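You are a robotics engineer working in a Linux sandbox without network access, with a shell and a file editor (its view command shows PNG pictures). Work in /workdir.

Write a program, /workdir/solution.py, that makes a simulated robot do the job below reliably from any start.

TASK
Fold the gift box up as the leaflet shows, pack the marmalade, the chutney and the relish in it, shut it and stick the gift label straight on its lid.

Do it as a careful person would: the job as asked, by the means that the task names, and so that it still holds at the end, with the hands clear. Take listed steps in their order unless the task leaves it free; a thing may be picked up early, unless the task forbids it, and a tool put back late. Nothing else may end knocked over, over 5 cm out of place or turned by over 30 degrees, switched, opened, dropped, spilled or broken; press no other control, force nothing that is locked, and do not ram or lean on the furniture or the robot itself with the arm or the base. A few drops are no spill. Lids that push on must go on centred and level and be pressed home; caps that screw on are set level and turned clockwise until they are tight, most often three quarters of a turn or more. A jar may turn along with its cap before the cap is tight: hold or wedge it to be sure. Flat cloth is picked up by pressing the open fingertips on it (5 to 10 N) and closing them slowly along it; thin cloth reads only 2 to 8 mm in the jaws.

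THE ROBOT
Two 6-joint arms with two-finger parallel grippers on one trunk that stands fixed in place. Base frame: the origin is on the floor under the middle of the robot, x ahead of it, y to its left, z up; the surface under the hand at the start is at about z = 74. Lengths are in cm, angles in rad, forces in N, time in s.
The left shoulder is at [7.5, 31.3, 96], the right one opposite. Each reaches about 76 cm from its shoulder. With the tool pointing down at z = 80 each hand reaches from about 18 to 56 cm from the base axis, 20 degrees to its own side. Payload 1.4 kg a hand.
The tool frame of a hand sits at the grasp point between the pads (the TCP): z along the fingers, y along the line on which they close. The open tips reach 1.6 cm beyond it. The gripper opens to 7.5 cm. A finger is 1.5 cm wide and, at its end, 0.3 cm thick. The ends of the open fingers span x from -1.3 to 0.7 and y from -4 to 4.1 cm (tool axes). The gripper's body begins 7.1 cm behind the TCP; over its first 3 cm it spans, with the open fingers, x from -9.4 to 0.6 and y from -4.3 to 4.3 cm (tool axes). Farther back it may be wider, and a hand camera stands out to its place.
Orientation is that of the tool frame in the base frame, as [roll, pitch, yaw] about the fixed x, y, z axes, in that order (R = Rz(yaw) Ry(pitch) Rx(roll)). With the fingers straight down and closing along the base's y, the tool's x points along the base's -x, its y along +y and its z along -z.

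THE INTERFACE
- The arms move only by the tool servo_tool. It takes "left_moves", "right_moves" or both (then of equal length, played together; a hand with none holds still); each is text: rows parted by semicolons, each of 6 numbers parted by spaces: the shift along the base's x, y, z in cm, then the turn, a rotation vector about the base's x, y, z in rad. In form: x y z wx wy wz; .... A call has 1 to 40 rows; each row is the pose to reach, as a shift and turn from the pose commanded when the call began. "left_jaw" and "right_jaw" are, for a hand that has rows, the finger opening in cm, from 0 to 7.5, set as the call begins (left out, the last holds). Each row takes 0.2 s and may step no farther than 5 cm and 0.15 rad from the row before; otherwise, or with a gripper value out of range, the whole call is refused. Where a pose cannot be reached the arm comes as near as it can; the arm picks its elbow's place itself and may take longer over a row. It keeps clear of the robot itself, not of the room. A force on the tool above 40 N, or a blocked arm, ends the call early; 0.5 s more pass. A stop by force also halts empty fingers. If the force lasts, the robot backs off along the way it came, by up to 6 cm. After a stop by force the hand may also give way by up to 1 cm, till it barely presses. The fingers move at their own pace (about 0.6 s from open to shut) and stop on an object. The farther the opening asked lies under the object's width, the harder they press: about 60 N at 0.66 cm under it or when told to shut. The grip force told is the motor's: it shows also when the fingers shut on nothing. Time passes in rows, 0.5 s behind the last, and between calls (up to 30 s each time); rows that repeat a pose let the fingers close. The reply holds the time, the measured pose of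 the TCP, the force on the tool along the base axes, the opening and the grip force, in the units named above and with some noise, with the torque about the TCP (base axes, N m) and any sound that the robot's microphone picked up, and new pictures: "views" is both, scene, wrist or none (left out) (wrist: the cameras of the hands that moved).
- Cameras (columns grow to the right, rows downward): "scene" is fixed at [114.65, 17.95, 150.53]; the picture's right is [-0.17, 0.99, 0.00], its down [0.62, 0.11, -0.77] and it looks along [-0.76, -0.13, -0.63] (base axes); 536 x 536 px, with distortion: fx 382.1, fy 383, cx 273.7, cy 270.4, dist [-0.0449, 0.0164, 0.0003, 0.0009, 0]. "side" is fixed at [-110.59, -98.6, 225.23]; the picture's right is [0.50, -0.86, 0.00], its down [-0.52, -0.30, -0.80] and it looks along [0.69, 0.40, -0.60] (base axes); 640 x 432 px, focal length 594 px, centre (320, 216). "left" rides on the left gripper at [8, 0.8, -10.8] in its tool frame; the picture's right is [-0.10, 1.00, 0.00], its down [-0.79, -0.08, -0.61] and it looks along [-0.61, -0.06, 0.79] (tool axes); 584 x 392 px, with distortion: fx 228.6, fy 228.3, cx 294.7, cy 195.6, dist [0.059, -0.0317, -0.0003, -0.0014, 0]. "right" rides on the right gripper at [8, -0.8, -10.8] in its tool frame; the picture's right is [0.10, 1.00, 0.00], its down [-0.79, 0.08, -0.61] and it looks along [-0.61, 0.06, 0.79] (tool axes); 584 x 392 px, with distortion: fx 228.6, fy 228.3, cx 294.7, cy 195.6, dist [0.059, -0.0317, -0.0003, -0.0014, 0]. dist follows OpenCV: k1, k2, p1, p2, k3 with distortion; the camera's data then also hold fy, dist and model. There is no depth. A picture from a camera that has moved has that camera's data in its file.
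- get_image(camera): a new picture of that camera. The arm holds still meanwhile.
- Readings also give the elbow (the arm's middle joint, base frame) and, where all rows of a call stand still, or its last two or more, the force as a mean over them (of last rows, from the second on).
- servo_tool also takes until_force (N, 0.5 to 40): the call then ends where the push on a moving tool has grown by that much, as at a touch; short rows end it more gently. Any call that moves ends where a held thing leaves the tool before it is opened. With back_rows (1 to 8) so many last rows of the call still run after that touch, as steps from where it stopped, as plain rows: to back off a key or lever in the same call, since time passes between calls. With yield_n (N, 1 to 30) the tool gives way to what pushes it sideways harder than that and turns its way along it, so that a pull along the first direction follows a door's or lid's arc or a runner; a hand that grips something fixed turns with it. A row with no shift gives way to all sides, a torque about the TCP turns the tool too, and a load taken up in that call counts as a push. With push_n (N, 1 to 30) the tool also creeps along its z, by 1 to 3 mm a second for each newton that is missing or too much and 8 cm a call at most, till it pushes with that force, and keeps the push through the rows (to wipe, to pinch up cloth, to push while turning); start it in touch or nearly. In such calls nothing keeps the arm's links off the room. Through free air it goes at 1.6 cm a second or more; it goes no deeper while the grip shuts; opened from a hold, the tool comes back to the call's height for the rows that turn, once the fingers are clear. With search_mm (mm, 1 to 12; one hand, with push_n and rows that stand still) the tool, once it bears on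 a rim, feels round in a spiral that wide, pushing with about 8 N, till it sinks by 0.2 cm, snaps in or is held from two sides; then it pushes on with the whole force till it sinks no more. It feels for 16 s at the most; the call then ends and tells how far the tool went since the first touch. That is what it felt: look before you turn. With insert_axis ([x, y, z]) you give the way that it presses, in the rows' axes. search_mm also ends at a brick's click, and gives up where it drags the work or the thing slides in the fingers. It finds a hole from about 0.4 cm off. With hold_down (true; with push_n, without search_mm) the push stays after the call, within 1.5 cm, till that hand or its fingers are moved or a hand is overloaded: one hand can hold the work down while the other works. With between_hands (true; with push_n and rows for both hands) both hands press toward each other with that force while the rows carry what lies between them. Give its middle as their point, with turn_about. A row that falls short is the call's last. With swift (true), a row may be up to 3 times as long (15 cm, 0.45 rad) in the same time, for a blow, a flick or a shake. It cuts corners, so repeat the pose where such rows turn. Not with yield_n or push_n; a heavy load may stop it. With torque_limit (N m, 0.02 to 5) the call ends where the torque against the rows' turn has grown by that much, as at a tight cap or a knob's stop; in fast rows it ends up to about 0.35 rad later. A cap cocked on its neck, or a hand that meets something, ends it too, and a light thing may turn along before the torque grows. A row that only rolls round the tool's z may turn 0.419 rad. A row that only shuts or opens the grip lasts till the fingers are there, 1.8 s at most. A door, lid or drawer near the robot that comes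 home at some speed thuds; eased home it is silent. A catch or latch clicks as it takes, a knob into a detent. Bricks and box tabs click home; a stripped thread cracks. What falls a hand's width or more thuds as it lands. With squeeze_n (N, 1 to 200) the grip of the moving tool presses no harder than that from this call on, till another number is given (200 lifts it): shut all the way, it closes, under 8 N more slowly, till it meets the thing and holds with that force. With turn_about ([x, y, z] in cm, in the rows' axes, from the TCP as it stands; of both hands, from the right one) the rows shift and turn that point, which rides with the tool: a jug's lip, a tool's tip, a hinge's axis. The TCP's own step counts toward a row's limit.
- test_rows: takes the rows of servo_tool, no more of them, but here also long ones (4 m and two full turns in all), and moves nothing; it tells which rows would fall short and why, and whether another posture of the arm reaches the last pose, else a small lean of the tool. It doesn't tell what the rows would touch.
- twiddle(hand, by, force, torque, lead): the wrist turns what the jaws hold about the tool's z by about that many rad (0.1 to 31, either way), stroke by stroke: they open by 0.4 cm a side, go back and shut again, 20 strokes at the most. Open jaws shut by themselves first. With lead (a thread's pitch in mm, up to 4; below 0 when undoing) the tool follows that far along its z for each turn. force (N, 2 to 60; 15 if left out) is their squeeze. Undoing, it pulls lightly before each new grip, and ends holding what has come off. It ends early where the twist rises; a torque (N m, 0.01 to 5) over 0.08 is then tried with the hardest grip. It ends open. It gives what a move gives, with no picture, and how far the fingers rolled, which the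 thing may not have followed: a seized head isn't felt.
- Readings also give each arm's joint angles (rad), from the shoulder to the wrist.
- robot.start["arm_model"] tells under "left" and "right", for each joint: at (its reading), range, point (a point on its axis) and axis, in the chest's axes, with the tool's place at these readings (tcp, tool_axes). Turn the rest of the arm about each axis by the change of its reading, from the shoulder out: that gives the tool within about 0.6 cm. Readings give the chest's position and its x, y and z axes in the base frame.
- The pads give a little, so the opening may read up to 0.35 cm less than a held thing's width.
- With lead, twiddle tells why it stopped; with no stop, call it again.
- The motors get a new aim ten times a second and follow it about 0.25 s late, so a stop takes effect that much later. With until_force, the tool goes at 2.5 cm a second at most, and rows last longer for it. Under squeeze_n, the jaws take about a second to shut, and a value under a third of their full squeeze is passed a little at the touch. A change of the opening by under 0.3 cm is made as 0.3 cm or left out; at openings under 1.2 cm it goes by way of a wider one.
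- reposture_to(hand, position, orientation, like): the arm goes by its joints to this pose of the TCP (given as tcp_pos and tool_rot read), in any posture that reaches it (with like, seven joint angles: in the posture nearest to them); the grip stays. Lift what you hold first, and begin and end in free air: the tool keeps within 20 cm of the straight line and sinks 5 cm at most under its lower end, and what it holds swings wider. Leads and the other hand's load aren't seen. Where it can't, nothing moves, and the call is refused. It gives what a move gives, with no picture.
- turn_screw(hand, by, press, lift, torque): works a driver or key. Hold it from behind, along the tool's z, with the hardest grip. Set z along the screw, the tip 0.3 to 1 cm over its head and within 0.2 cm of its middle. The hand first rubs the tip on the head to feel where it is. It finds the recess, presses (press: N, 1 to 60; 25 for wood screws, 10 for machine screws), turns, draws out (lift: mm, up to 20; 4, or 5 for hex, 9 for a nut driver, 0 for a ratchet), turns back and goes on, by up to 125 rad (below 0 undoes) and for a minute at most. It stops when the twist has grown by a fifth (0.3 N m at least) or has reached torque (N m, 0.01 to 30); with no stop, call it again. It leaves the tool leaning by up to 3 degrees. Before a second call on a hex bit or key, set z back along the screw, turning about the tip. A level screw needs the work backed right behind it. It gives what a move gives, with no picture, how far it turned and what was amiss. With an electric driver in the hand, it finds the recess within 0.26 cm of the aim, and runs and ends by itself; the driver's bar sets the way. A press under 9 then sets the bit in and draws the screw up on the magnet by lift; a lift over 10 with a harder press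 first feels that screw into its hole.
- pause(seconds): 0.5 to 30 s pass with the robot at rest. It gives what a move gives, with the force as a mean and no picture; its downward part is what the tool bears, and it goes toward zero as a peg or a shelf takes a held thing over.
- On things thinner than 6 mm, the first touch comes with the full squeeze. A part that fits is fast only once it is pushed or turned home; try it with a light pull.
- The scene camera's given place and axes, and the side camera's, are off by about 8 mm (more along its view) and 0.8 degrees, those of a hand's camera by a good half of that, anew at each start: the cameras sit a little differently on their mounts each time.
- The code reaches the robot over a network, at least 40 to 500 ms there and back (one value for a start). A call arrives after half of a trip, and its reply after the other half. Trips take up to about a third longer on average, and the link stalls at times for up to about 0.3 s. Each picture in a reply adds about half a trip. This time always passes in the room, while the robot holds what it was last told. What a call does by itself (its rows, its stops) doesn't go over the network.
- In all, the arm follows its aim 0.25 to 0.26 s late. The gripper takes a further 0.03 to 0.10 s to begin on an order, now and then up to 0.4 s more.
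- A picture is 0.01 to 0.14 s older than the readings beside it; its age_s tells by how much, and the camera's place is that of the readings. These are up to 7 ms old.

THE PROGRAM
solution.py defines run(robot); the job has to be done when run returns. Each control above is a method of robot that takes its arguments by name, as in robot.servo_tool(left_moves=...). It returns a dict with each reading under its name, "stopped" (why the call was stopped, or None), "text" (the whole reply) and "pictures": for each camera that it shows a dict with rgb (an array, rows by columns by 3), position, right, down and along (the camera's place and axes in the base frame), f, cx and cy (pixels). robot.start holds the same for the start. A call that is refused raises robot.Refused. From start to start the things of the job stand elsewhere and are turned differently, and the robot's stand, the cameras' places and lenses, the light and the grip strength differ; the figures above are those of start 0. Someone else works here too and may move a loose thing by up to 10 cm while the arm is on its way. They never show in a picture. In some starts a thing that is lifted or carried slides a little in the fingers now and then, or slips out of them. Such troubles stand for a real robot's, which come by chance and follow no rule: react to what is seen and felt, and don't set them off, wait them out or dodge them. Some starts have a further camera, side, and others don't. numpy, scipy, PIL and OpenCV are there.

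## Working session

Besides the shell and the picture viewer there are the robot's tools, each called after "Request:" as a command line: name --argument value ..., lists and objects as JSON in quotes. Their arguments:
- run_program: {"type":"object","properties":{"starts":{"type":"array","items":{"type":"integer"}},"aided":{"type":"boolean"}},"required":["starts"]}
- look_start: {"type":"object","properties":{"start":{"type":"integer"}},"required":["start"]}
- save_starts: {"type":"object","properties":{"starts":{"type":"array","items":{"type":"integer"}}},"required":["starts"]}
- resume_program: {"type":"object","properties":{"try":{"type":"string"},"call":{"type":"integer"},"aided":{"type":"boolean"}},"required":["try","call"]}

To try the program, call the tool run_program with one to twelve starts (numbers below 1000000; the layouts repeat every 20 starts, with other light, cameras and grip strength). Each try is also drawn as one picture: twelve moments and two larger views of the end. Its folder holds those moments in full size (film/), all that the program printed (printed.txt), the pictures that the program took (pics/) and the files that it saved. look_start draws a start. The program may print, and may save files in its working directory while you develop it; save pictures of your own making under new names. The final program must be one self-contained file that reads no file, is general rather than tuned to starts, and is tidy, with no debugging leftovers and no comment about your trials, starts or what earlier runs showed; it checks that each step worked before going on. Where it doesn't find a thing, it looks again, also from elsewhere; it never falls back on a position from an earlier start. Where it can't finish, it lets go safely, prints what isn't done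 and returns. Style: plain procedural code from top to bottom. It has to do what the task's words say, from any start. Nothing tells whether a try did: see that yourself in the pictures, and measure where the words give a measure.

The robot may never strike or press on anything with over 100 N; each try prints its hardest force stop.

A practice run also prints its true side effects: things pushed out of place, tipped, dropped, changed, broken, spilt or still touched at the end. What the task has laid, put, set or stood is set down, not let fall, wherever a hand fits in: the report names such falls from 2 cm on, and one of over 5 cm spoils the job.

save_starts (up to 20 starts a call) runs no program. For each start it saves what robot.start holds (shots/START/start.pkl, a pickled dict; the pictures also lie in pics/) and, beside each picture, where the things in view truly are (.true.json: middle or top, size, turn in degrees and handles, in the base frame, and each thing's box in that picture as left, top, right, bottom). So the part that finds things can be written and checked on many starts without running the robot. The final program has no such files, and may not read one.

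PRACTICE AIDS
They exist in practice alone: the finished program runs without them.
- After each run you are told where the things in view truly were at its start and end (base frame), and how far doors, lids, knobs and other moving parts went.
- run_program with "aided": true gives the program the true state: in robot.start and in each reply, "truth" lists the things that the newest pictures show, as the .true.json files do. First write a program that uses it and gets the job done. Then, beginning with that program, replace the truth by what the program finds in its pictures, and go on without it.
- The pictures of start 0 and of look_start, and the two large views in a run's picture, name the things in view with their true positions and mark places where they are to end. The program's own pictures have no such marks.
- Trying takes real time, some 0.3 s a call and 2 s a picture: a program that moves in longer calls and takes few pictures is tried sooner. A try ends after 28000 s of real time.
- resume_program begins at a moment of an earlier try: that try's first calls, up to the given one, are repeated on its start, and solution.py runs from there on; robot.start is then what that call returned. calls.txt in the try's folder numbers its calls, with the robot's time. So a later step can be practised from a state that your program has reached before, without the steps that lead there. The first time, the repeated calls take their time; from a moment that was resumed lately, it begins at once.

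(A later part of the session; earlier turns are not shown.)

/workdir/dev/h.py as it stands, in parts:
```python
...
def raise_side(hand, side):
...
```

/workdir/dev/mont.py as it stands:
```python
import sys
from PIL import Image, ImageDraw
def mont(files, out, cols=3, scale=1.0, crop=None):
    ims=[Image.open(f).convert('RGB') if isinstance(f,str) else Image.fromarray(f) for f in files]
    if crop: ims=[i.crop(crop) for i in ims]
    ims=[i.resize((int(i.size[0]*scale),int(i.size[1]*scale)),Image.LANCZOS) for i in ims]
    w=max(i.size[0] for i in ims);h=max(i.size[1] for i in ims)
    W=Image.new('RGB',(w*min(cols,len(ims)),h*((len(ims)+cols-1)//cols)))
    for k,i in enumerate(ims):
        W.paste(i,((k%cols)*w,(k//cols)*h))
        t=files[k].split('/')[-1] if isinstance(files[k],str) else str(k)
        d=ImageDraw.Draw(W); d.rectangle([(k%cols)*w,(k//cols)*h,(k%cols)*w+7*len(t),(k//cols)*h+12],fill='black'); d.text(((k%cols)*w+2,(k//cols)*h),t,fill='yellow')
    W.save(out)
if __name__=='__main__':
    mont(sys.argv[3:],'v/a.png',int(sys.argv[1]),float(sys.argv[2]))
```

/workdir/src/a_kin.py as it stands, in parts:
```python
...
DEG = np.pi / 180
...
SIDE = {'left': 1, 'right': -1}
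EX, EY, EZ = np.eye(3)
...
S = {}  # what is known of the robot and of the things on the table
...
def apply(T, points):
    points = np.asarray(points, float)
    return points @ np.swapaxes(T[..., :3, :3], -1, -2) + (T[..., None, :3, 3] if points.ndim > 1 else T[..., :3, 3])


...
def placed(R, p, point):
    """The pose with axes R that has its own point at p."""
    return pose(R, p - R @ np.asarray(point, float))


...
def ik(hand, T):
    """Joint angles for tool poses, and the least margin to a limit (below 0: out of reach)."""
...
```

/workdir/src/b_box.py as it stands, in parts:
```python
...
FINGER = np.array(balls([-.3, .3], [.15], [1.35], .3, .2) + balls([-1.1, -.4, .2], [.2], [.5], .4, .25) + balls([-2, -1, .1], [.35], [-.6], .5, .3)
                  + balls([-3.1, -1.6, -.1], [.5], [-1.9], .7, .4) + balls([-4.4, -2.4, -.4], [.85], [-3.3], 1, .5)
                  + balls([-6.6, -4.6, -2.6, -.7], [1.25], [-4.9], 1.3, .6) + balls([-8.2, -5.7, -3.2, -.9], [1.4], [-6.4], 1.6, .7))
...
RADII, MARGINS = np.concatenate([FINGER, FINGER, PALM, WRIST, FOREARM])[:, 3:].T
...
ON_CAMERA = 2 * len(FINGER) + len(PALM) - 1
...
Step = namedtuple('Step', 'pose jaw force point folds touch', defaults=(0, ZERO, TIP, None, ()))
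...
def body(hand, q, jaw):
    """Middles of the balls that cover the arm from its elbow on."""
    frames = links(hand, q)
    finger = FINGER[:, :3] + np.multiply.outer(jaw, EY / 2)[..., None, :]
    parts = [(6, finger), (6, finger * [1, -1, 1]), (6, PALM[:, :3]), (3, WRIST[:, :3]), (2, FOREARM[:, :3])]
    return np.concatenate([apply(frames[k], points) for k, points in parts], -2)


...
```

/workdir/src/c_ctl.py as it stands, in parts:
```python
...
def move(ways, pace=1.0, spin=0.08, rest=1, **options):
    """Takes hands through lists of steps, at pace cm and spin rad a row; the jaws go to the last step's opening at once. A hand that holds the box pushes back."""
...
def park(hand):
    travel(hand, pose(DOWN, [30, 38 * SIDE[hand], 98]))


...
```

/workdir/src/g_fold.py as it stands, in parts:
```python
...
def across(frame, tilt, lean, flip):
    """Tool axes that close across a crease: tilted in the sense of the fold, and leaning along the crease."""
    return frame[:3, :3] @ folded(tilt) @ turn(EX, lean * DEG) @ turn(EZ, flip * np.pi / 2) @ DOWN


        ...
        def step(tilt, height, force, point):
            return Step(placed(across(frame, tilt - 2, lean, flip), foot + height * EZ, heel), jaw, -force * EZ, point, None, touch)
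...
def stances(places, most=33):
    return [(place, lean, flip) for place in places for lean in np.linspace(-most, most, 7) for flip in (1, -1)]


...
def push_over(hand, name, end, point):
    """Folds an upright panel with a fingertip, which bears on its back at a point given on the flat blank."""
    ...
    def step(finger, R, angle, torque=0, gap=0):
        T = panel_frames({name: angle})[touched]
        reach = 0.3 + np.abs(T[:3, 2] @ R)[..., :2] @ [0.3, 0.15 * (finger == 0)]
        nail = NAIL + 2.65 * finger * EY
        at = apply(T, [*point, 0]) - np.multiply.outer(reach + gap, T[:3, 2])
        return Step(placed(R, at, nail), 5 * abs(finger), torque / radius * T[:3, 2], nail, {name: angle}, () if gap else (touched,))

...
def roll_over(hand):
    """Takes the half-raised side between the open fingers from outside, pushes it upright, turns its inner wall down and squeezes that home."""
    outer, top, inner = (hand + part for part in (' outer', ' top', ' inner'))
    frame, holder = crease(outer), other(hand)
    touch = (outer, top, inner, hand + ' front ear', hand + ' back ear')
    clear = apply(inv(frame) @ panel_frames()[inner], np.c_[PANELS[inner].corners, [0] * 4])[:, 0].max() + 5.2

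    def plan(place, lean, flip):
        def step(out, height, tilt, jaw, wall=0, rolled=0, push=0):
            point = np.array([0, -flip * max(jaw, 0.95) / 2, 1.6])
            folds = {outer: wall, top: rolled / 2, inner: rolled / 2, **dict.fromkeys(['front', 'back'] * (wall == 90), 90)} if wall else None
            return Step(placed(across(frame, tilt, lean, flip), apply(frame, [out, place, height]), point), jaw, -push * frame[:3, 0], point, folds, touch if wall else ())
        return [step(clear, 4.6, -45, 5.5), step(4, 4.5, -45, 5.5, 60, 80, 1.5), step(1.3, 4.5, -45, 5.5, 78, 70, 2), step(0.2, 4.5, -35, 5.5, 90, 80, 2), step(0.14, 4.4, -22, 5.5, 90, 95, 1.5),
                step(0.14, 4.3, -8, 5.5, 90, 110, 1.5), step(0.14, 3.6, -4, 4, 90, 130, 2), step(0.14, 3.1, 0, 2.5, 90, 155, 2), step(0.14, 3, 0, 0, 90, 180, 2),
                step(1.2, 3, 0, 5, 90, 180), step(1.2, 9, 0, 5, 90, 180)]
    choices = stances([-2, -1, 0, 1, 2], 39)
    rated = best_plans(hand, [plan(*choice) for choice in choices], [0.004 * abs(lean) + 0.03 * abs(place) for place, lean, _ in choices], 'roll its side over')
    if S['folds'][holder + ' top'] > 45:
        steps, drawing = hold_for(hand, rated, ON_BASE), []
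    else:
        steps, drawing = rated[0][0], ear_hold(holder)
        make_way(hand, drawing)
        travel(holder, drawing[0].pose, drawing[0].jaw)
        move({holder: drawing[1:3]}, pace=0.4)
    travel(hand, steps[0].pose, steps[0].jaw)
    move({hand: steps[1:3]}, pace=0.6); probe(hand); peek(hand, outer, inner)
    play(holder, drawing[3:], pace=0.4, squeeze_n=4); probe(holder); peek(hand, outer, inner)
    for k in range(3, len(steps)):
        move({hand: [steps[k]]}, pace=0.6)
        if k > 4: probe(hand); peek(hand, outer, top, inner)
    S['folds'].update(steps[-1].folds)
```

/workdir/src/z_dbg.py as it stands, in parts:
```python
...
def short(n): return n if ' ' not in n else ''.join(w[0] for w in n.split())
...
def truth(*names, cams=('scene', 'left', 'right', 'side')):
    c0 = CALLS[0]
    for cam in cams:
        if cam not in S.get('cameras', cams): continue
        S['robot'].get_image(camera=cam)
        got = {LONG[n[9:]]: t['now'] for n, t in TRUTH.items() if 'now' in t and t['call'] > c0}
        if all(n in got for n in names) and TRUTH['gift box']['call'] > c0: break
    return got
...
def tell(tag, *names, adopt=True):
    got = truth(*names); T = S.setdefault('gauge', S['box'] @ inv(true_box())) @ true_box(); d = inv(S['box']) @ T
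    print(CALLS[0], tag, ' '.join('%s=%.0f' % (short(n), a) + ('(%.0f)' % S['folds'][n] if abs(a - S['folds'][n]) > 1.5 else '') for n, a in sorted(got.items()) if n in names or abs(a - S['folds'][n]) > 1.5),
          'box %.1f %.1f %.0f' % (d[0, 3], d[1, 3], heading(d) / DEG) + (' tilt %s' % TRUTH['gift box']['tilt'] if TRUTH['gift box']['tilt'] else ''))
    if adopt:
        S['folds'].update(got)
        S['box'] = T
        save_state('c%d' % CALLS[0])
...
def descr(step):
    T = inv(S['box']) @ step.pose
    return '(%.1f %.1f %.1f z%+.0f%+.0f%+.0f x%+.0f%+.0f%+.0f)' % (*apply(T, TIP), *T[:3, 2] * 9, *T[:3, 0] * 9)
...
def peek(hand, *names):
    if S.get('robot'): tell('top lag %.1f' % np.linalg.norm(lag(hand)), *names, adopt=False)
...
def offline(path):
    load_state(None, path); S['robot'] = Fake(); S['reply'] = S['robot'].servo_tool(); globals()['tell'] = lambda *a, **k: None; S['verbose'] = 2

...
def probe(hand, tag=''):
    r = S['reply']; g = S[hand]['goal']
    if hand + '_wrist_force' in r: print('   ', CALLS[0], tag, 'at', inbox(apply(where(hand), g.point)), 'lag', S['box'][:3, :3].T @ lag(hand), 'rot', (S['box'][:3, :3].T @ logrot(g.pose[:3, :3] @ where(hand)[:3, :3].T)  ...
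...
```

```bash
cd /workdir && cat src/z_dbg.py dev/h.py dev/f1.py dev/f2.py dev/f3.py dev/o.py; cat runs/059*/printed.txt; ls runs/059*/ runs/059*/pics | head -40
```

```text
import pickle, os, time
np.set_printoptions(precision=2, suppress=True, linewidth=200)
LOG = []; TRUTH = {}; CALLS = [0]
LONG = {'front wall': 'front', 'back wall': 'back', 'tuck flap': 'tuck', 'lid': 'lid'}
for _s in SIDE: LONG.update({_s + ' front ear': _s + ' front ear', _s + ' back ear': _s + ' back ear', _s + ' outer wall': _s + ' outer', _s + ' wall top': _s + ' top', _s + ' inner wall': _s + ' inner', _s + ' lid wing': _s + ' wing'})
def short(n): return n if ' ' not in n else ''.join(w[0] for w in n.split())
class Spy:
    def __init__(self, robot): self.r = robot; self.start = robot.start; self.Refused = robot.Refused
    def __getattr__(self, k):
        def f(**kw):
            r = getattr(self.r, k)(**kw); CALLS[0] += 1
            for t in r.get('truth', []) if r.get('pictures') else []: TRUTH[t['name']] = dict(t, call=CALLS[0])
            for l in r['text'].split('\n'):
                if any(w in l for w in ('out of reach', 'sound', 'heard', 'click', 'thud')) and 'can: row 1 (' not in l: print('!!', CALLS[0], l[:170])
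            if r.get('stopped'): print('!! stopped', CALLS[0], r['stopped'][:80])
            return r
        return f
def save_state(name):
    pickle.dump(({k: v for k, v in S.items() if k not in ('robot', 'reply', 'left', 'right', 'blocks')}, {h: dict(S[h], goal=tuple(S[h]['goal'])) for h in SIDE}, {k: tuple(b) for k, b in S['blocks'].items()}, CALLS[0]), open(name + '.pkl', 'wb'))
def load_state(robot, path):
    a, arms, blocks, CALLS[0] = pickle.load(open(path if path[0] == '/' else '/workdir/runs/' + path + '.pkl', 'rb'))
    S.update(a); S['blocks'] = {k: Block(*b) for k, b in blocks.items()}
    for h in SIDE: S[h] = dict({'adrift': False, 'laden': False, 'holding': False}, **arms[h]); set_goal(h, Step(*arms[h]['goal']))
    if robot: S.update(robot=Spy(robot), reply=robot.start)
def truth(*names, cams=('scene', 'left', 'right', 'side')):
    c0 = CALLS[0]
    for cam in cams:
        if cam not in S.get('cameras', cams): continue
        S['robot'].get_image(camera=cam)
        got = {LONG[n[9:]]: t['now'] for n, t in TRUTH.items() if 'now' in t and t['call'] > c0}
        if all(n in got for n in names) and TRUTH['gift box']['call'] > c0: break
    return got
def true_box():
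    b = TRUTH['gift box']; yaw = (b['yaw'] + 90) * DEG
    d = [(np.arctan2(t['axis'][1], t['axis'][0]) - yaw + np.pi / 4) % (np.pi / 2) - np.pi / 4 for n, t in TRUTH.items() if 'wall' in n and t['call'] == b['call']]
    return on_table(*b['centre'][:2], yaw + np.mean(d + [0]))
def tell(tag, *names, adopt=True):
    got = truth(*names); T = S.setdefault('gauge', S['box'] @ inv(true_box())) @ true_box(); d = inv(S['box']) @ T
    print(CALLS[0], tag, ' '.join('%s=%.0f' % (short(n), a) + ('(%.0f)' % S['folds'][n] if abs(a - S['folds'][n]) > 1.5 else '') for n, a in sorted(got.items()) if n in names or abs(a - S['folds'][n]) > 1.5),
          'box %.1f %.1f %.0f' % (d[0, 3], d[1, 3], heading(d) / DEG) + (' tilt %s' % TRUTH['gift box']['tilt'] if TRUTH['gift box']['tilt'] else ''))
    if adopt:
        S['folds'].update(got)
        S['box'] = T
        save_state('c%d' % CALLS[0])
def inbox(p): return apply(inv(S['box']), p)
def descr(step):
    T = inv(S['box']) @ step.pose
    return '(%.1f %.1f %.1f z%+.0f%+.0f%+.0f x%+.0f%+.0f%+.0f)' % (*apply(T, TIP), *T[:3, 2] * 9, *T[:3, 0] * 9)
def say(tag, hand, spare, *steps):
    if S.get('verbose', 1) > 1 or spare < 0.15: print(' ', tag, hand[0], '%.2f' % spare, *[descr(s) for s in steps[:S.get('verbose', 1) * 3 - 3]])
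def peek(hand, *names):
    if S.get('robot'): tell('top lag %.1f' % np.linalg.norm(lag(hand)), *names, adopt=False)
class Fake:
    """Robot that follows its aims at once, for trying the planning offline."""
    Refused = KeyError
    def servo_tool(self, **kw):
        CALLS[0] += 1; r = {'stopped': None, 'text': ''}
        for h in SIDE: r.update({h + '_joint angles': np.insert(S[h]['want'] - give(h, S[h]['want'], S[h]['goal'].force, S[h]['goal'].point), 2, 0), h + '_finger_gap': max(S[h]['goal'].jaw, 6.5 * (kw.get('squeeze_n') == 12))})
        return r
    def reposture_to(self, **kw): CALLS[0] += 1; return S['reply']
def offline(path):
    load_state(None, path); S['robot'] = Fake(); S['reply'] = S['robot'].servo_tool(); globals()['tell'] = lambda *a, **k: None; S['verbose'] = 2

def keep(name, *cams):
    """Saves pictures with the state, for working on the vision offline."""
    pics = {}
    for c in cams or SIDE:
        p = S['robot'].get_image(camera=c)['pictures'][c]; pics[c] = (dict(p), where(c) @ S[c]['mount'] if c in SIDE else None)
    pickle.dump(dict(pics=pics, box=S['box'], folds=dict(S['folds']), bodies={h: body(h, true_angles(h), opening(h)) for h in SIDE}), open('k_%s.pkl' % name, 'wb'))
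def why(hand, step, alone=True):
    q, m = ik(hand, step.pose); a = body(hand, q, step.jaw); q2 = q + give(hand, q, step.force, step.point); b = body(hand, q2, step.jaw)
    o = {'limit%s' % q.round(1): (20 * (min(m, (q2 - Q_LOW).min(), (Q_HIGH - q2).min()) - .05), 0), 'arms': (min(arms_gap(a, S[other(hand)]['body'][0]) - 1.5, arms_gap(b, S[other(hand)]['body'][1]) - 2.5), 0)}
    def put(k, g): o[k] = (g.min(), g.argmin())
    put('table', a[:, 2] - TABLE + .6 * ON_FINGER - RADII - MARGINS)
    for k, bl in S['blocks'].items(): put(k, block_distance(bl, a) - RADII - MARGINS)
    for k, f in panel_frames(step.folds).items(): put(k, panel_distance(k, f, a) + 9 * (k in step.touch) * ON_FINGER - RADII - MARGINS)
    put('trunk', np.min([block_distance(bl, p) for bl in TRUNK for p in (a, b)], 0) - RADII - .8)
    if alone: del o['arms']
    k = min(o, key=lambda k: o[k][0]); return '%s#%d %.2f' % (k, o[k][1], o[k][0])
def chosen(hand, plans, spares, costs, purpose):
    steps, spare = plans[costs.argmin()], spares[:, costs.argmin()]
    say(purpose, hand, spare.min(), steps[1], steps[len(steps) // 2], steps[-3])
    if spare.min() < -0.4 and S.get('verbose', 1) > 1:
        full = np.array([[slack(hand, s, True) for s in p] for p in plans])
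        for k in np.argsort(-full.min(1))[:3]: print('    step', full[k].argmin(), descr(plans[k][full[k].argmin()]), why(hand, plans[k][full[k].argmin()]))
    elif spare.min() < 0.1: print('  tight: step', spare.argmin(), 'of', len(steps), why(hand, steps[spare.argmin()]))
def probe(hand, tag=''):
    r = S['reply']; g = S[hand]['goal']
    if hand + '_wrist_force' in r: print('   ', CALLS[0], tag, 'at', inbox(apply(where(hand), g.point)), 'lag', S['box'][:3, :3].T @ lag(hand), 'rot', (S['box'][:3, :3].T @ logrot(g.pose[:3, :3] @ where(hand)[:3, :3].T) / DEG).round(0), 'F', (S['box'][:3, :3].T @ r[hand + '_wrist_force']).round(0), 'gap', opening(hand), r[hand + '_finger_force'])
def resume(robot, job):
    load_state(robot, FROM)
    try: job()
    except Trouble as e: print('TROUBLE', e)
def start_fold(hand, name, places, least=10):
    for k in range(5):
        if S['folds'][name] >= least: return
        pinch_up(hand, name, places, 30 if S['folds'][name] < 5 else 35); tell('pinched', name)
FLAP = lambda s: [(x, s * y) for x in (-4, -2, 0, 2, 4) for y in (18, 20, 22)]
BASE = [(x, y) for x in (-3, -1.5, 0, 1.5, 3) for y in (-8, -6, -4, 4, 6, 8)]
CARRY = [dict(back=a, tuck=b) for a, b in [(20,70),(50,45),(80,20),(110,-10),(135,-40),(153,-60),(130,-35),(105,-15),(85,0)]]
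def raise_side(hand, side):
    o, i = side + ' outer', side + ' inner'
    S['folds'][i] += S['folds'][side + ' top']; S['folds'][side + ' top'] = 0
    for tilt in (45, 30, 15):
        try:
            return take_up(hand, i, [-2, 0, 2], [{o: a, i: b - a} for a, b in [(3, 90 + tilt), (30, 90 + tilt), (60, 90 + tilt), (85, 90 + tilt), (65, 90 + tilt / 2), (45, 90)]])
        except Trouble as e:
            if 'room' not in str(e): raise
            print(tilt, e)
def job():
    start_fold('left', 'left inner', [-1, 0, 1]); start_fold('right', 'right inner', [-1, 0, 1])
    sweep_over('left', 'front', [-6, -3, 3], 148); tell('swept', 'front')
    take_up('left', 'tuck', [0, 3, 5.5], CARRY, ON_FLAP); S['folds'].update(back=78, tuck=-10); tell('scooped', 'back', 'lid', 'tuck', 'front')
    slide_box(on_table(39, -4, 0)); tell('slid', 'back', 'front')
    for h, s in SIDE.items():
        push_over(h, h + ' front ear', 150, (-8.3, s * 13.7)); tell('pushed', h + ' front ear', 'front', 'back')
        push_over(h, h + ' back ear', 150, (8.3, s * 13.7)); tell('pushed', h + ' back ear', 'back', 'front')
def job():
    S['folds']['back'] = 69
    roll_over('left'); tell('rolled', 'left outer', 'left top', 'left inner', 'front', 'back')
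    park('right'); tell('parked', 'front', 'back', 'right front ear', 'right back ear')
def job():
    h, name = 'left', 'front'
    st = (3, -33, 1)
    for st in stances([3]):
        steps = scoop_to(name, st, 3.5, -8, 0, 150)
        if descr(steps[1]).endswith('z+1-5-7 x+1+8-5)'): break
    print(st)
    hold_for(h, [(steps, 0)], ON_BASE)
    travel(h, steps[0].pose, 3.5); probe(h)
    for s in steps[1:]:
        move({h: [s]}, pace=0.4); probe(h, '%.0f %s f%s' % (s.folds[name], 'Fake' in str(S['robot']) or truth(name, cams=('left', 'scene')).get(name), (S['box'][:3, :3].T @ s.force).round(1)))
"""offline helpers for the new code base: exec(open('dev/o.py').read())"""
import sys, json, glob, pickle
sys.path.insert(0, '/workdir/dev')
from mont import mont
from PIL import Image
import solution as s
from solution import *
def start(i): return pickle.load(open(f'/workdir/shots/{i}/start.pkl', 'rb'))
def read_pose(r, h): return pose(Rotation.from_euler('xyz', r[h + '_tool_rot']).as_matrix(), r[h + '_tcp_pos'])
def file_view(f):
    p = json.load(open(f[:-3] + 'json')); p['rgb'] = np.array(Image.open(f).convert('RGB')); name = f[:-4].split('_')[-1]
    if name in SIDE:
        st = start(0); C = camera_pose(p); C[:3, :3] = rotvec(logrot(C[:3, :3]))
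        S['reply'][name + '_joint angles'] = np.insert(ik(name, C @ inv(inv(read_pose(st, name)) @ camera_pose(st['pictures'][name])))[0], 2, 0)
    else: S.setdefault('cameras', {}).setdefault(name, camera_pose(p))
    return view_of(name, p)
def wire(im, v, pts, k=1, col=(0, 255, 0)):
    pts = np.r_[pts, pts[:1]]
    for a, b in zip(pts, pts[1:]):
        uv = project(v, np.linspace(a, b, 12)); uv = uv[uv[:, 0] > -900] * k - .5
        if len(uv) > 1: cv2.polylines(im, [np.round(uv * 16).astype(np.int32)], False, col, 1, cv2.LINE_AA, 4)
def overlay(v, k=1, changes=None):
    im = cv2.resize(v.rgb, None, fx=k, fy=k, interpolation=cv2.INTER_CUBIC)
    for n, T in panel_frames(changes).items(): wire(im, v, apply(T, np.c_[PANELS[n].corners, [CARD] * len(PANELS[n].corners)]), k)
    return im
    285  at [ 0.44 10.58  5.49] lag [-0.44  0.54 -0.85] rot [2. 1. 0.] F [-2.  4.  2.] gap 5.52 0.4
286 top lag 1.1 lbe=88(78) lfe=89(80) li=68(49) lo=87(37) lt=3(0) rbe=74(77) rfe=72(76) box 0.0 0.1 -0
    300  at [ -0.02 -10.39   4.8 ] lag [0.02 0.9  0.19] rot [ 1. -1.  1.] F [-1. -5. 20.] gap 1.46 0.0
301 top lag 1.1 lbe=89(78) lfe=90(80) li=67(49) lo=88(37) lt=3(0) rbe=74(77) box 0.0 0.1 -0
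    304  at [ 0.51 10.05  5.11] lag [-0.51 -0.09 -0.67] rot [-0.  2. -0.] F [-4.  6.  3.] gap 5.54 1.4
305 top lag 0.8 lbe=90(78) lfe=90(80) li=104(49) lo=90(37) lt=10(0) box 0.0 0.1 -0
    306  at [ 0.64 10.07  4.64] lag [-0.64 -0.11 -0.9 ] rot [-0.  2. -1.] F [-2.  6.  5.] gap 3.8 2.2
307 top lag 1.1 lbe=90(78) lfe=90(80) li=122(49) lo=90(37) lt=11(0) rfe=77(76) box 0.0 0.1 -0
    308  at [ 0.66 10.03  4.5 ] lag [-0.66 -0.07 -1.26] rot [-0.  2. -1.] F [-4.  8.  7.] gap 2.36 4.1
309 top lag 1.4 lbe=90(78) lfe=90(80) li=140(49) lo=90(37) lt=12(0) rfe=77(76) box 0.0 0.0 -0
    310  at [0.77 9.77 4.55] lag [-0.77  0.19 -1.41] rot [ 0.  2. -1.] F [-2.  2.  5.] gap 1.04 43.1
311 top lag 1.6 lbe=90(78) lfe=90(80) li=128(49) lo=91(37) lt=46(0) rfe=78(76) box 0.0 0.0 -0
    312  at [ 0.53 10.33  3.62] lag [-0.53  0.69 -0.48] rot [ 2.  1. -0.] F [-1.  4.  1.] gap 5.0 0.5
313 top lag 1.0 lbe=89(78) lfe=89(80) li=109(49) lo=86(37) lt=28(0) rfe=78(76) box 0.0 0.0 -0
    314  at [-0.2  10.88  8.74] lag [0.2  0.14 0.4 ] rot [ 0. -1.  1.] F [ 0.  1. -3.] gap 5.0 0.1
315 top lag 0.5 lbe=89(78) lfe=89(80) li=84(49) lo=80(37) lt=22(0) ro=3(0) box 0.0 0.0 0 tilt 3
319 rolled lbe=89(78) lfe=89(80) li=84(90) lo=79(90) lt=22(90) ro=3(0) box 0.0 0.0 0 tilt 3
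326 parked back=69(90) front=75(90) lbe=80(89) lfe=82(89) li=82(84) lo=69(79) lid=4(6) rfe=76 box -0.0 -0.4 -1
runs/059_start9/:
c319.pkl
c326.pkl
calls.txt
film
film.png
pics
printed.txt
solution.py

runs/059_start9/pics:
331_scene.json
331_scene.png
341_scene.json
341_scene.png
356_scene.json
356_scene.png
360_scene.json
360_scene.png
362_scene.json
362_scene.png
364_scene.json
364_scene.png
366_scene.json
366_scene.png
368_scene.json
368_scene.png
370_scene.json
370_scene.png
371_scene.json
371_scene.png
372_left.json
372_left.png
373_right.json
373_right.png
374_side.json
374_side.png
378_scene.json
378_scene.png
379_left.json
```

```bash
cd /workdir && ./pv 059 0:6 1.6
```

```text
(no output)
```

View /workdir/v/a.png

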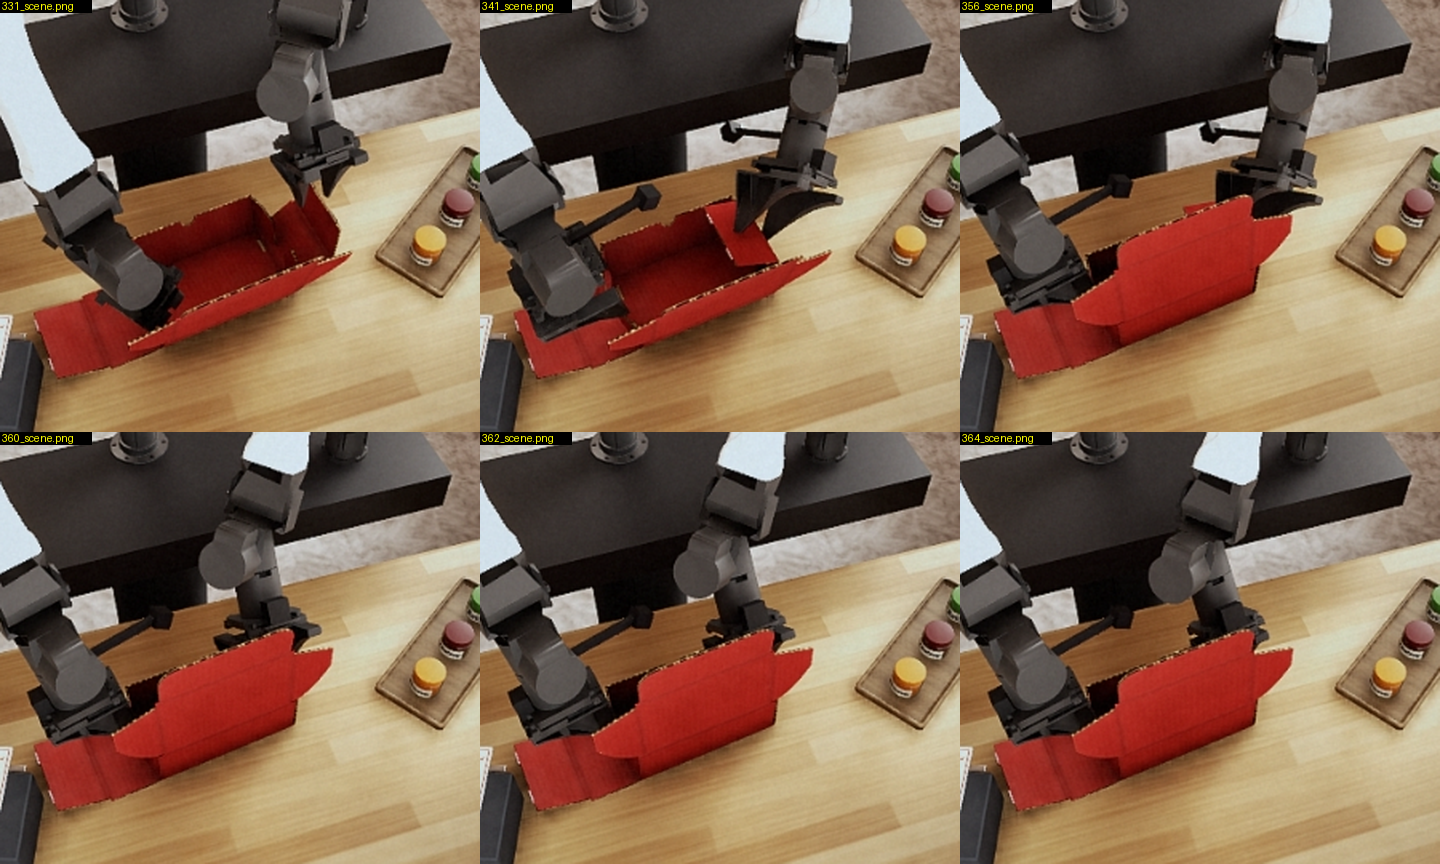

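```bash
cd /workdir && python3 - <<'E'
import re
s=open('src/g_fold.py').read()
s=s.replace("""    for k in range(3, len(steps)):
        move({hand: [steps[k]]}, pace=0.6)
        if k > 4: probe(hand); peek(hand, outer, top, inner)
    S['folds'].update(steps[-1].folds)
""","""    move({hand: steps[3:6]}, pace=0.6)
    return steps
""")
s=s.replace("; probe(hand); peek(hand, outer, inner)","").replace("; probe(holder); peek(hand, outer, inner)","")
open('src/g_fold.py','w').write(s)
E
cat > dev/f2.py <<'E'
def show(h, tag=''):
    probe(h, tag)
    if 'Fake' not in str(S['robot']): print('      ', {short(k): round(v) for k, v in truth(h + ' outer', h + ' top', h + ' inner').items() if k.split()[-1] in ('outer', 'top', 'inner') and k.startswith(h)})
def job():
    S['folds']['back'] = 69
    h = 'left'
    steps = roll_over(h)
    S['steps'] = [tuple(s) for s in steps]
    tell('forked', 'left outer', 'left top', 'left inner', 'front')
    for k in (6, 7):
        move({h: [steps[k]._replace(force=steps[k].force - 6 * EZ)]}, pace=0.6)
    show(h)
    last = steps[8]
    for squeeze, push in [(6, 8), (6, 15), (10, 22), (14, 30)]:
        move({h: [last._replace(force=last.force - push * EZ)]}, pace=0.6, squeeze_n=squeeze, left_jaw=0); show(h, str((squeeze, push)))
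E
./go dev/f2.py 055_start9/c276 off
```

```text
  roll its side over l 0.65 (0.0 11.9 6.6 z+6-5-5 x-7-4-4) (0.0 7.2 4.8 z+6-1-7 x-7-1-6) (0.0 9.5 3.1 z+6+0-7 x-7-0-6)
  hold the walls up r 1.59 (0.2 -10.4 6.4 z+0+2-9 x-0+9+2) (0.1 -9.5 5.9 z+1+2-9 x-0+9+2) (0.0 -9.5 5.1 z+2+2-9 x-0+9+2)
```

Request:
resume_program --try "055_start9" --call 276 --aided true

```text
start 9: the program ran to its end; ended at 798 s after 43 calls; force stops 0; side effects: jam box right front ear is still touched; jam box right back ear is still touched; jam box left side is still touched; jam box left inner is still touched; jam box front is still touched; picture: runs/060_start9/film.png
truly, at the start (base frame, cm): gift box middle [35.3, 2.1, 74.1], turned -79.0 degrees; marmalade middle [43.5, 27.5, 76.7], turned 24.0 degrees; gift box inside top [35.7, 2.2, 74.3], turned -79.0 degrees; chutney middle [39.0, 34.4, 76.7], turned 33.0 degrees; relish middle [34.5, 41.2, 76.7], turned 42.0 degrees; gift label middle [41.8, -32.0, 81.5], turned -110.0 degrees; gift box front wall middle [26.6, 0.3, 74.1], turned to 0.0 degrees (shut 90.0, open 0.0); gift box right front ear middle [29.1, -11.4, 74.1], turned to -0.0 degrees (shut 90.0, open 0.0); gift box right outer wall middle [37.9, -10.8, 74.1], turned to -0.0 degrees (shut 90.0, open 0.0); gift box left front ear middle [24.3, 12.1, 74.1], turned to -0.0 degrees (shut 90.0, open 0.0); gift box right wall top middle [38.6, -14.3, 74.1], turned to 0.0 degrees (shut 90.0, open 0.0); gift box left inner wall middle [31.3, 21.9, 74.1], turned to 0.0 degrees (shut 90.0, open 0.0); gift box left outer wall middle [32.7, 14.9, 74.1], turned to -0.0 degrees (shut 90.0, open 0.0); gift box back wall middle [44.0, 3.8, 74.1],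 turned to -0.0 degrees (shut 90.0, open 0.0); gift box left wall top middle [32.0, 18.4, 74.1], turned to 0.0 degrees (shut 90.0, open 0.0); gift box right inner wall middle [39.3, -17.7, 74.1], turned to 0.0 degrees (shut 90.0, open 0.0)
truly, at the end (base frame, cm): gift box middle [38.4, -2.4, 74.1], turned -83.0 degrees; marmalade middle [43.5, 27.5, 76.7], turned 24.0 degrees; gift box inside top [38.8, -2.3, 74.3], turned -83.0 degrees; chutney middle [39.0, 34.4, 76.7], turned 33.0 degrees; relish middle [34.5, 41.2, 76.7], turned 42.0 degrees; gift label middle [41.8, -32.0, 81.5], turned -110.0 degrees; gift box left front ear middle [34.3, 6.7, 77.2], turned to 90.1 degrees (shut 90.0, open 0.0); gift box left outer wall middle [37.3, 7.4, 77.4], turned to 90.4 degrees (shut 90.0, open 0.0); gift box left inner wall middle [37.3, 6.7, 77.8], turned to 122.2 degrees (shut 90.0, open 0.0); gift box left wall top middle [37.3, 7.1, 80.9], turned to 55.4 degrees (shut 90.0, open 0.0); gift box right back ear middle [42.9, -11.9, 77.3], turned to 77.5 degrees (shut 90.0, open 0.0); gift box right front ear middle [36.5, -12.7, 77.2], turned to 77.8 degrees (shut 90.0, open 0.0); gift box left back ear middle [40.5, 7.4, 77.3], turned to 90.0 degrees (shut 90.0, open 0.0); gift box right outer wall middle [40.0, -15.4, 74.2], turned to 0.1 degrees (shut 90.0, open 0.0); gift box right lid wing middle [45.2, -12.7, 86.2], turned to 0.0 degrees (shut 90.0, open 0.0); gift box right wall top middle [40.4, -18.9, 74.2], turned to 0.4 degrees (shut 90.0, open 0.0)
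truly, parts that move: gift box front wall turns from 90 (shut) to 0 (open) degrees: 0 at the start, 0 to 72.9 on the way, 72.9 at the end; gift box right front ear turns from 90 (shut) to 0 (open) degrees: -0 at the start, -0 to 77.8 on the way, 77.8 at the end; gift box right outer wall turns from 90 (shut) to 0 (open) degrees: -0 at the start, -0 to 0.1 on the way, 0.1 at the end; gift box left front ear turns from 90 (shut) to 0 (open) degrees: -0 at the start, -0 to 90.2 on the way, 90.1 at the end; gift box right wall top turns from 90 (shut) to 0 (open) degrees: 0 at the start, 0 to 0.4 on the way, 0.4 at the end; gift box left inner wall turns from 90 (shut) to 0 (open) degrees: 0 at the start, 0 to 133.8 on the way, 122.2 at the end; gift box left outer wall turns from 90 (shut) to 0 (open) degrees: -0 at the start, -0 to 90.5 on the way, 90.4 at the end; gift box back wall turns from 90 (shut) to 0 (open) degrees: -0 at the start, -0 to 67.4 on the way, 67.4 at the end
304 forked lbe=90(78) lfe=90(80) li=104(49) lo=90(37) lt=9(0) rfe=77(76) box 0.0 0.1 -0
!! stopped 306 stopped in row 3 (left hand): the held thing left the tool; the commanded pose i
    309  at [-0.49  9.93  3.01] lag [ 0.47 -0.07  0.23] rot [-0. -1.  0.] F [-3.  6.  7.] gap 2.32 3.9
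       {'li': 133, 'lt': 28, 'lo': 90}
    311 (6, 8) at [-0.38  9.37  2.44] lag [0.37 0.49 0.7 ] rot [ 1. -1.  0.] F [ 1. -0.  4.] gap 2.14 12.3
       {'li': 132, 'lt': 32, 'lo': 90}
    313 (6, 15) at [-0.85  9.51  1.93] lag [0.84 0.35 1.21] rot [ 1. -2.  1.] F [ 3. -0.  9.] gap 1.98 4.9
       {'li': 129, 'lt': 38, 'lo': 90}
    315 (10, 22) at [-1.04  9.68  1.6 ] lag [1.03 0.18 1.54] rot [ 1. -3.  0.] F [ 4. -1.  8.] gap 1.48 6.9
       {'li': 126, 'lt': 46, 'lo': 90}
TROUBLE a move ended early: out of reach
```

```bash
cd /workdir && python3 - <<'E'
s=open('src/g_fold.py').read()
a=s.index("        def step(out, height, tilt, jaw, wall=0"); b=s.index("    choices = stances([-2, -1, 0, 1, 2], 39)")
s=s[:a]+"""        def step(out, height, tilt, jaw, wall=0, rolled=0, push=0, down=0):
            point = np.array([0, -flip * max(jaw, 0.95) / 2, 1.6])
            folds = {outer: wall, top: rolled / 2, inner: rolled / 2, **dict.fromkeys(['front', 'back'] * (wall == 90), 90)} if wall else None
            return Step(placed(across(frame, tilt, lean, flip), apply(frame, [out, place, height]), point), jaw, -push * frame[:3, 0] - down * EZ, point, folds, touch if wall else ())
        return [step(clear, 5.2, -45, 3.6), step(4.5, 5, -45, 3.6, 60, 50, 1.5), step(1.7, 5, -45, 3.6, 78, 50, 2), step(0.3, 5.1, -42, 3.6, 90, 60, 3, 1), step(0.3, 5.1, -25, 3.6, 90, 85, 3, 3),
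                step(0.3, 5, -10, 3.6, 90, 110, 2.5, 4), step(0.6, 4, -4, 3.2, 90, 140, 1.5, 5), step(0.4, 3.3, 0, 2.2, 90, 160, 1, 6), step(0.14, 3, 0, 0, 90, 180, 1, 6),
                step(1.2, 3, 0, 5, 90, 180), step(1.2, 9, 0, 5, 90, 180)]
"""+s[b:]
s=s.replace("[:, 0].max() + 5.2","[:, 0].max() + 3.8").replace("    move({hand: steps[3:6]}, pace=0.6)\n","")
open('src/g_fold.py','w').write(s)
s=open('dev/h.py').read()
s=s.replace("[(3, 90 + tilt), (30, 90 + tilt), (60, 90 + tilt), (85, 90 + tilt), (65, 90 + tilt / 2), (45, 90)]","[(15, 90), (35, 90 + tilt / 3), (60, 90 + tilt * .7), (87, 90 + tilt), (65, 90 + tilt / 2), (45, 90)]").replace("(45, 30, 15)","(30, 15)")
s+='''def show(h, tag=''):
    probe(h, tag)
    if 'Fake' not in str(S['robot']): print('      ', {short(k): round(v) for k, v in truth(h + ' outer', h + ' top', h + ' inner').items() if k.split()[-1] in ('outer', 'top', 'inner') and k.startswith(h)})
'''
open('dev/h.py','w').write(s)
E
cat > dev/f2.py <<'E'
def job():
    h = 'left'
    print(S['folds'])
    push_over(h, 'front', 100, (-10.5, 5)); push_over(h, 'back', 100, (18.5, 12.5)); tell('walls', 'front', 'back')
    S['folds'].update(front=max(S['folds']['front'], 72), back=max(S['folds']['back'], 69))
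    raise_side(h, h); S['folds'].update({'left outer': 40, 'left inner': 40}); tell('raised', 'left outer', 'left top', 'left inner')
    steps = roll_over(h)
    for k in range(3, len(steps)):
        move({h: [steps[k]]}, pace=0.5); show(h)
    S['folds'].update(steps[-1].folds)
    park('right'); tell('parked', 'front', 'back', 'right front ear', 'right back ear')
E
./go dev/f2.py 054_start9/c219 off
```

```text
{'base': 0.0, 'front': 64.1, 'back': 49.2, 'lid': 6.4, 'tuck': -6.8, 'left front ear': 33.2, 'left back ear': 78.0, 'left wing': 0.0, 'left outer': 0.0, 'left top': 0.7, 'left inner': 16.3, 'right front ear': 76.2, 'right back ear': 77.0, 'right wing': 0.0, 'right outer': -0.0, 'right top': 0.4, 'right inner': 15.9}
  push 0 l 0.72 (-8.2 5.0 4.0 z+5-0-8 x+1+9+0) (-6.8 5.0 4.7 z+5-0-8 x+1+9+0) (-5.2 5.0 4.8 z+5-0-8 x+1+9+0)
  hold r 0.49 (-0.0 -0.9 0.4 z-1+5-7 x-5-6-4) (-6.8 5.0 4.7 z+5-0-8 x+1+9+0)
  push 0 l 0.72 (14.1 12.3 9.8 z-1-8-4 x-8-1+4) (7.2 12.3 12.8 z-1-8-4 x-8-1+4) (3.4 12.3 12.7 z-1-8-4 x-8-1+4)
  hold r 0.59 (0.1 -13.0 0.4 z+5-0-8 x+1+9+0) (10.9 12.3 11.8 z-1-8-4 x-8-1+4)
  raise the left inner l 0.76 (0.6 21.5 0.9 z+3-1-8 x-8-0-3) (0.6 16.4 4.3 z+3+0-8 x-8-0-3) (0.6 14.9 9.3 z+3-0-8 x-8-0-3)
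  hold r 0.45 (-3.5 -0.8 0.4 z+0+6-7 x-5-5-5) (0.5 21.5 1.0 z+5-1-7 x-8-1-5)
  grip 0
  roll its side over l 0.66 (0.0 13.0 6.4 z+6-5-5 x-7-4-4) (-0.0 8.3 5.5 z+6-1-7 x-7-1-6) (-0.0 9.5 3.1 z+6+0-7 x-7-0-6)
  hold the walls up r 1.59 (0.2 -10.4 6.4 z+0+2-9 x-0+9+2) (0.1 -9.5 5.9 z+1+2-9 x-0+9+2) (0.0 -9.5 5.1 z+2+2-9 x-0+9+2)
```

```bash
cd /workdir && ls runs/055*/*.pkl; cat runs/055*/printed.txt | head -20
```

```text
runs/055_start9/c231.pkl
runs/055_start9/c242.pkl
runs/055_start9/c261.pkl
runs/055_start9/c276.pkl
runs/055_start9/c304.pkl
229 top lag 0.0 lfe=152(33) box 0.1 -0.1 0
231 pushed back=49 front=63 lfe=80 box 0.1 -0.1 0
240 top lag 0.2 front=92(63) box 0.0 0.0 0
242 pushed back=49 front=74(63) lid=5(6) box 0.0 0.0 -0
256 top lag 0.3 lw=7(0) lid=10(5) box 0.1 0.1 -0
261 pushed front=74 lid=6(5) box 0.1 0.1 -0
  raise the left inner l -9.00
  tight: step 15 of 20 limit[0.9 1.1 0.8 1.5 2.5 0.9]#0 -1.07
45 the left hand has no room to raise the left inner
  hold r -0.27
  grip 0.2
276 raised front=73(74) li=49 lo=37(40) lt=0 box 0.1 0.1 0
  hold r -0.26
    280  at [-0.02 13.44  5.17] lag [ 0.02  0.38 -0.43] rot [1. 0. 0.] F [-4.  3.  2.] gap 5.52 0.2
281 top lag 0.6 lbe=81(78) lfe=83(80) li=70(49) lo=72(37) lt=4(0) box 0.0 0.0 -0
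    282  at [0.15 9.91 4.88] lag [-0.15  0.05 -0.24] rot [ 1.  0. -0.] F [-5.  5.  4.] gap 5.52 0.9
283 top lag 0.3 lbe=94(78) lfe=95(80) li=68(49) lo=92(37) lt=3(0) box 0.0 0.0 -0
    284  at [ 0.07 10.01  4.6 ] lag [-0.07 -0.05 -0.06] rot [-1. -0. -1.] F [-6.  4.  0.] gap 5.5 1.3
285 top lag 0.1 lbe=91(78) lfe=91(80) li=97(49) lo=90(37) lt=7(0) box 0.0 0.0 0
    286  at [0.13 9.69 4.63] lag [-0.13  0.27 -0.19] rot [1. 0. 0.] F [-5.  5.  1.] gap 5.48 0.8
```

```bash
cd /workdir && sed -i "/push_over/d; /print(S/d" dev/f2.py && ./go dev/f2.py 055_start9/c261
```

```text
(no output)
```

Request:
resume_program --try "055_start9" --call 261 --aided true

```text
start 9: the program ran to its end; ended at 738 s after 22 calls; force stops 0; side effects: jam box is still touched; jam box left inner is still touched; picture: runs/061_start9/film.png
truly, at the start (base frame, cm): gift box middle [35.3, 2.1, 74.1], turned -79.0 degrees; marmalade middle [43.5, 27.5, 76.7], turned 24.0 degrees; gift box inside top [35.7, 2.2, 74.3], turned -79.0 degrees; chutney middle [39.0, 34.4, 76.7], turned 33.0 degrees; relish middle [34.5, 41.2, 76.7], turned 42.0 degrees; gift label middle [41.8, -32.0, 81.5], turned -110.0 degrees; gift box front wall middle [26.6, 0.3, 74.1], turned to 0.0 degrees (shut 90.0, open 0.0); gift box right front ear middle [29.1, -11.4, 74.1], turned to -0.0 degrees (shut 90.0, open 0.0); gift box right outer wall middle [37.9, -10.8, 74.1], turned to -0.0 degrees (shut 90.0, open 0.0); gift box left front ear middle [24.3, 12.1, 74.1], turned to -0.0 degrees (shut 90.0, open 0.0); gift box right wall top middle [38.6, -14.3, 74.1], turned to 0.0 degrees (shut 90.0, open 0.0); gift box left inner wall middle [31.3, 21.9, 74.1], turned to 0.0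 degrees (shut 90.0, open 0.0); gift box left outer wall middle [32.7, 14.9, 74.1], turned to -0.0 degrees (shut 90.0, open 0.0); gift box back wall middle [44.0, 3.8, 74.1], turned to -0.0 degrees (shut 90.0, open 0.0); gift box left wall top middle [32.0, 18.4, 74.1], turned to 0.0 degrees (shut 90.0, open 0.0); gift box right inner wall middle [39.3, -17.7, 74.1], turned to 0.0 degrees (shut 90.0, open 0.0)
truly, at the end (base frame, cm): gift box middle [38.5, -2.5, 74.1], turned -83.0 degrees; marmalade middle [43.5, 27.5, 76.7], turned 24.0 degrees; gift box inside top [38.9, -2.4, 74.3], turned -83.0 degrees; chutney middle [39.0, 34.4, 76.7], turned 33.0 degrees; relish middle [34.5, 41.2, 76.7], turned 42.0 degrees; gift label middle [41.8, -32.0, 81.5], turned -110.0 degrees; gift box left inner wall middle [37.0, 10.0, 82.9], turned to 59.6 degrees (shut 90.0, open 0.0); gift box back wall middle [45.4, -1.6, 77.2], turned to 67.2 degrees (shut 90.0, open 0.0); gift box front wall middle [32.0, -3.3, 77.2], turned to 73.2 degrees (shut 90.0, open 0.0); gift box left wall top middle [36.9, 11.2, 79.8], turned to 1.8 degrees (shut 90.0, open 0.0); gift box left back ear middle [41.9, 8.0, 78.0], turned to 78.0 degrees (shut 90.0, open 0.0); gift box left front ear middle [33.2, 6.9, 77.8], turned to 80.4 degrees (shut 90.0, open 0.0); gift box left outer wall middle [37.1, 9.2, 76.8], turned to 54.8 degrees (shut 90.0, open 0.0); gift box left lid wing middle [46.8, 9.7, 85.4], turned to 1.4 degrees (shut 90.0, open 0.0); gift box right back ear middle [44.3, -11.9, 78.0], turned to 76.7 degrees (shut 90.0, open 0.0); gift box right front ear middle [35.5, -13.0, 77.8], turned to 76.1 degrees (shut 90.0, open 0.0)
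truly, parts that move: gift box front wall turns from 90 (shut) to 0 (open) degrees: 0 at the start, 0 to 92.5 on the way, 73.2 at the end; gift box right front ear turns from 90 (shut) to 0 (open) degrees: -0 at the start, -0 to 76.2 on the way, 76.1 at the end; gift box right outer wall turns from 90 (shut) to 0 (open) degrees: -0 at the start, -0 to -0 on the way, 0 at the end; gift box left front ear turns from 90 (shut) to 0 (open) degrees: -0 at the start, -0 to 152.5 on the way, 80.4 at the end; gift box right wall top turns from 90 (shut) to 0 (open) degrees: 0 at the start, 0 to 0.4 on the way, 0.4 at the end; gift box left inner wall turns from 90 (shut) to 0 (open) degrees: 0 at the start, 0 to 98.8 on the way, 59.6 at the end; gift box left outer wall turns from 90 (shut) to 0 (open) degrees: -0 at the start, -0 to 77.1 on the way, 54.8 at the end; gift box back wall turns from 90 (shut) to 0 (open) degrees: -0 at the start, -0 to 69.5 on the way, 67.2 at the end
!! stopped 271 stopped in row 4 (left hand): the held thing left the tool; the commanded pose i
  grip 0.2
!! 277 left hand out of reach, approached as far as the arm can: row 14 (row 14: the arm would meet the other arm; short by 0.8 cm and 0.017 rad)
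!! 279 left hand out of reach, approached as far as the arm can: row 2 (row 2: the arm would meet the other arm; short by 1.2 cm and 0.035 rad)
280 raised back=67(69) li=59(40) lo=56(40) lt=2(0) box 0.1 -0.0 1
TROUBLE a move ended early: out of reach
```

```bash
cd /workdir && cat > /tmp/a.py <<'E'
exec(open('dev/o.py').read())
offline('061_start9/c280')
for h in SIDE: print(h, descr(S[h]['goal']), S[h]['goal'].force, S[h]['goal'].jaw, descr(Step(S[h]['aim'])), S[h]['offset']/DEG)
def pair(a,b):
    d=np.linalg.norm(a[:,None]-b,axis=-1)-RADII[:,None]-RADII
    for k in np.argsort(d,axis=None)[:4]:
        i,j=np.unravel_index(k,d.shape); print('  ',i,j,'%.2f'%d[i,j],end='')
    print()
print(2*len(FINGER), ON_CAMERA, len(RADII))
pair(S['left']['body'][0],S['right']['body'][0]); pair(S['left']['body'][1],S['right']['body'][1])
pair(*[body(h,ik(h,S[h]['aim'])[0],S[h]['goal'].jaw) for h in SIDE])
E
python3 -c "exec(open('/tmp/a.py').read())"; ./pv 061 -1: 2.5
```

```text
left (-1.3 14.9 12.4 z+5-0-8 x-8+0-5) [ 0. -0.  0.] 3.5 (-1.0 15.4 12.9 z+5+0-8 x-8-0-5) [ 1.22 -1.81  0.01 -1.87  0.43 -1.41]
right (-0.1 -0.8 0.4 z+0+6-7 x+4-6-6) [ -0.   0. -18.] 0 (-7.9 -5.4 -6.2 z-2+4-8 x+2-7-5) [-1.23 -1.46  0.15  1.25  0.99 -0.09]
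44 63 74
   35 40 11.19   39 40 11.23   39 44 11.28   35 44 11.31
   23 44 15.43   26 44 15.50   29 44 15.59   22 44 15.62
   43 65 15.99   42 65 16.01   23 44 16.10   38 65 16.11
```

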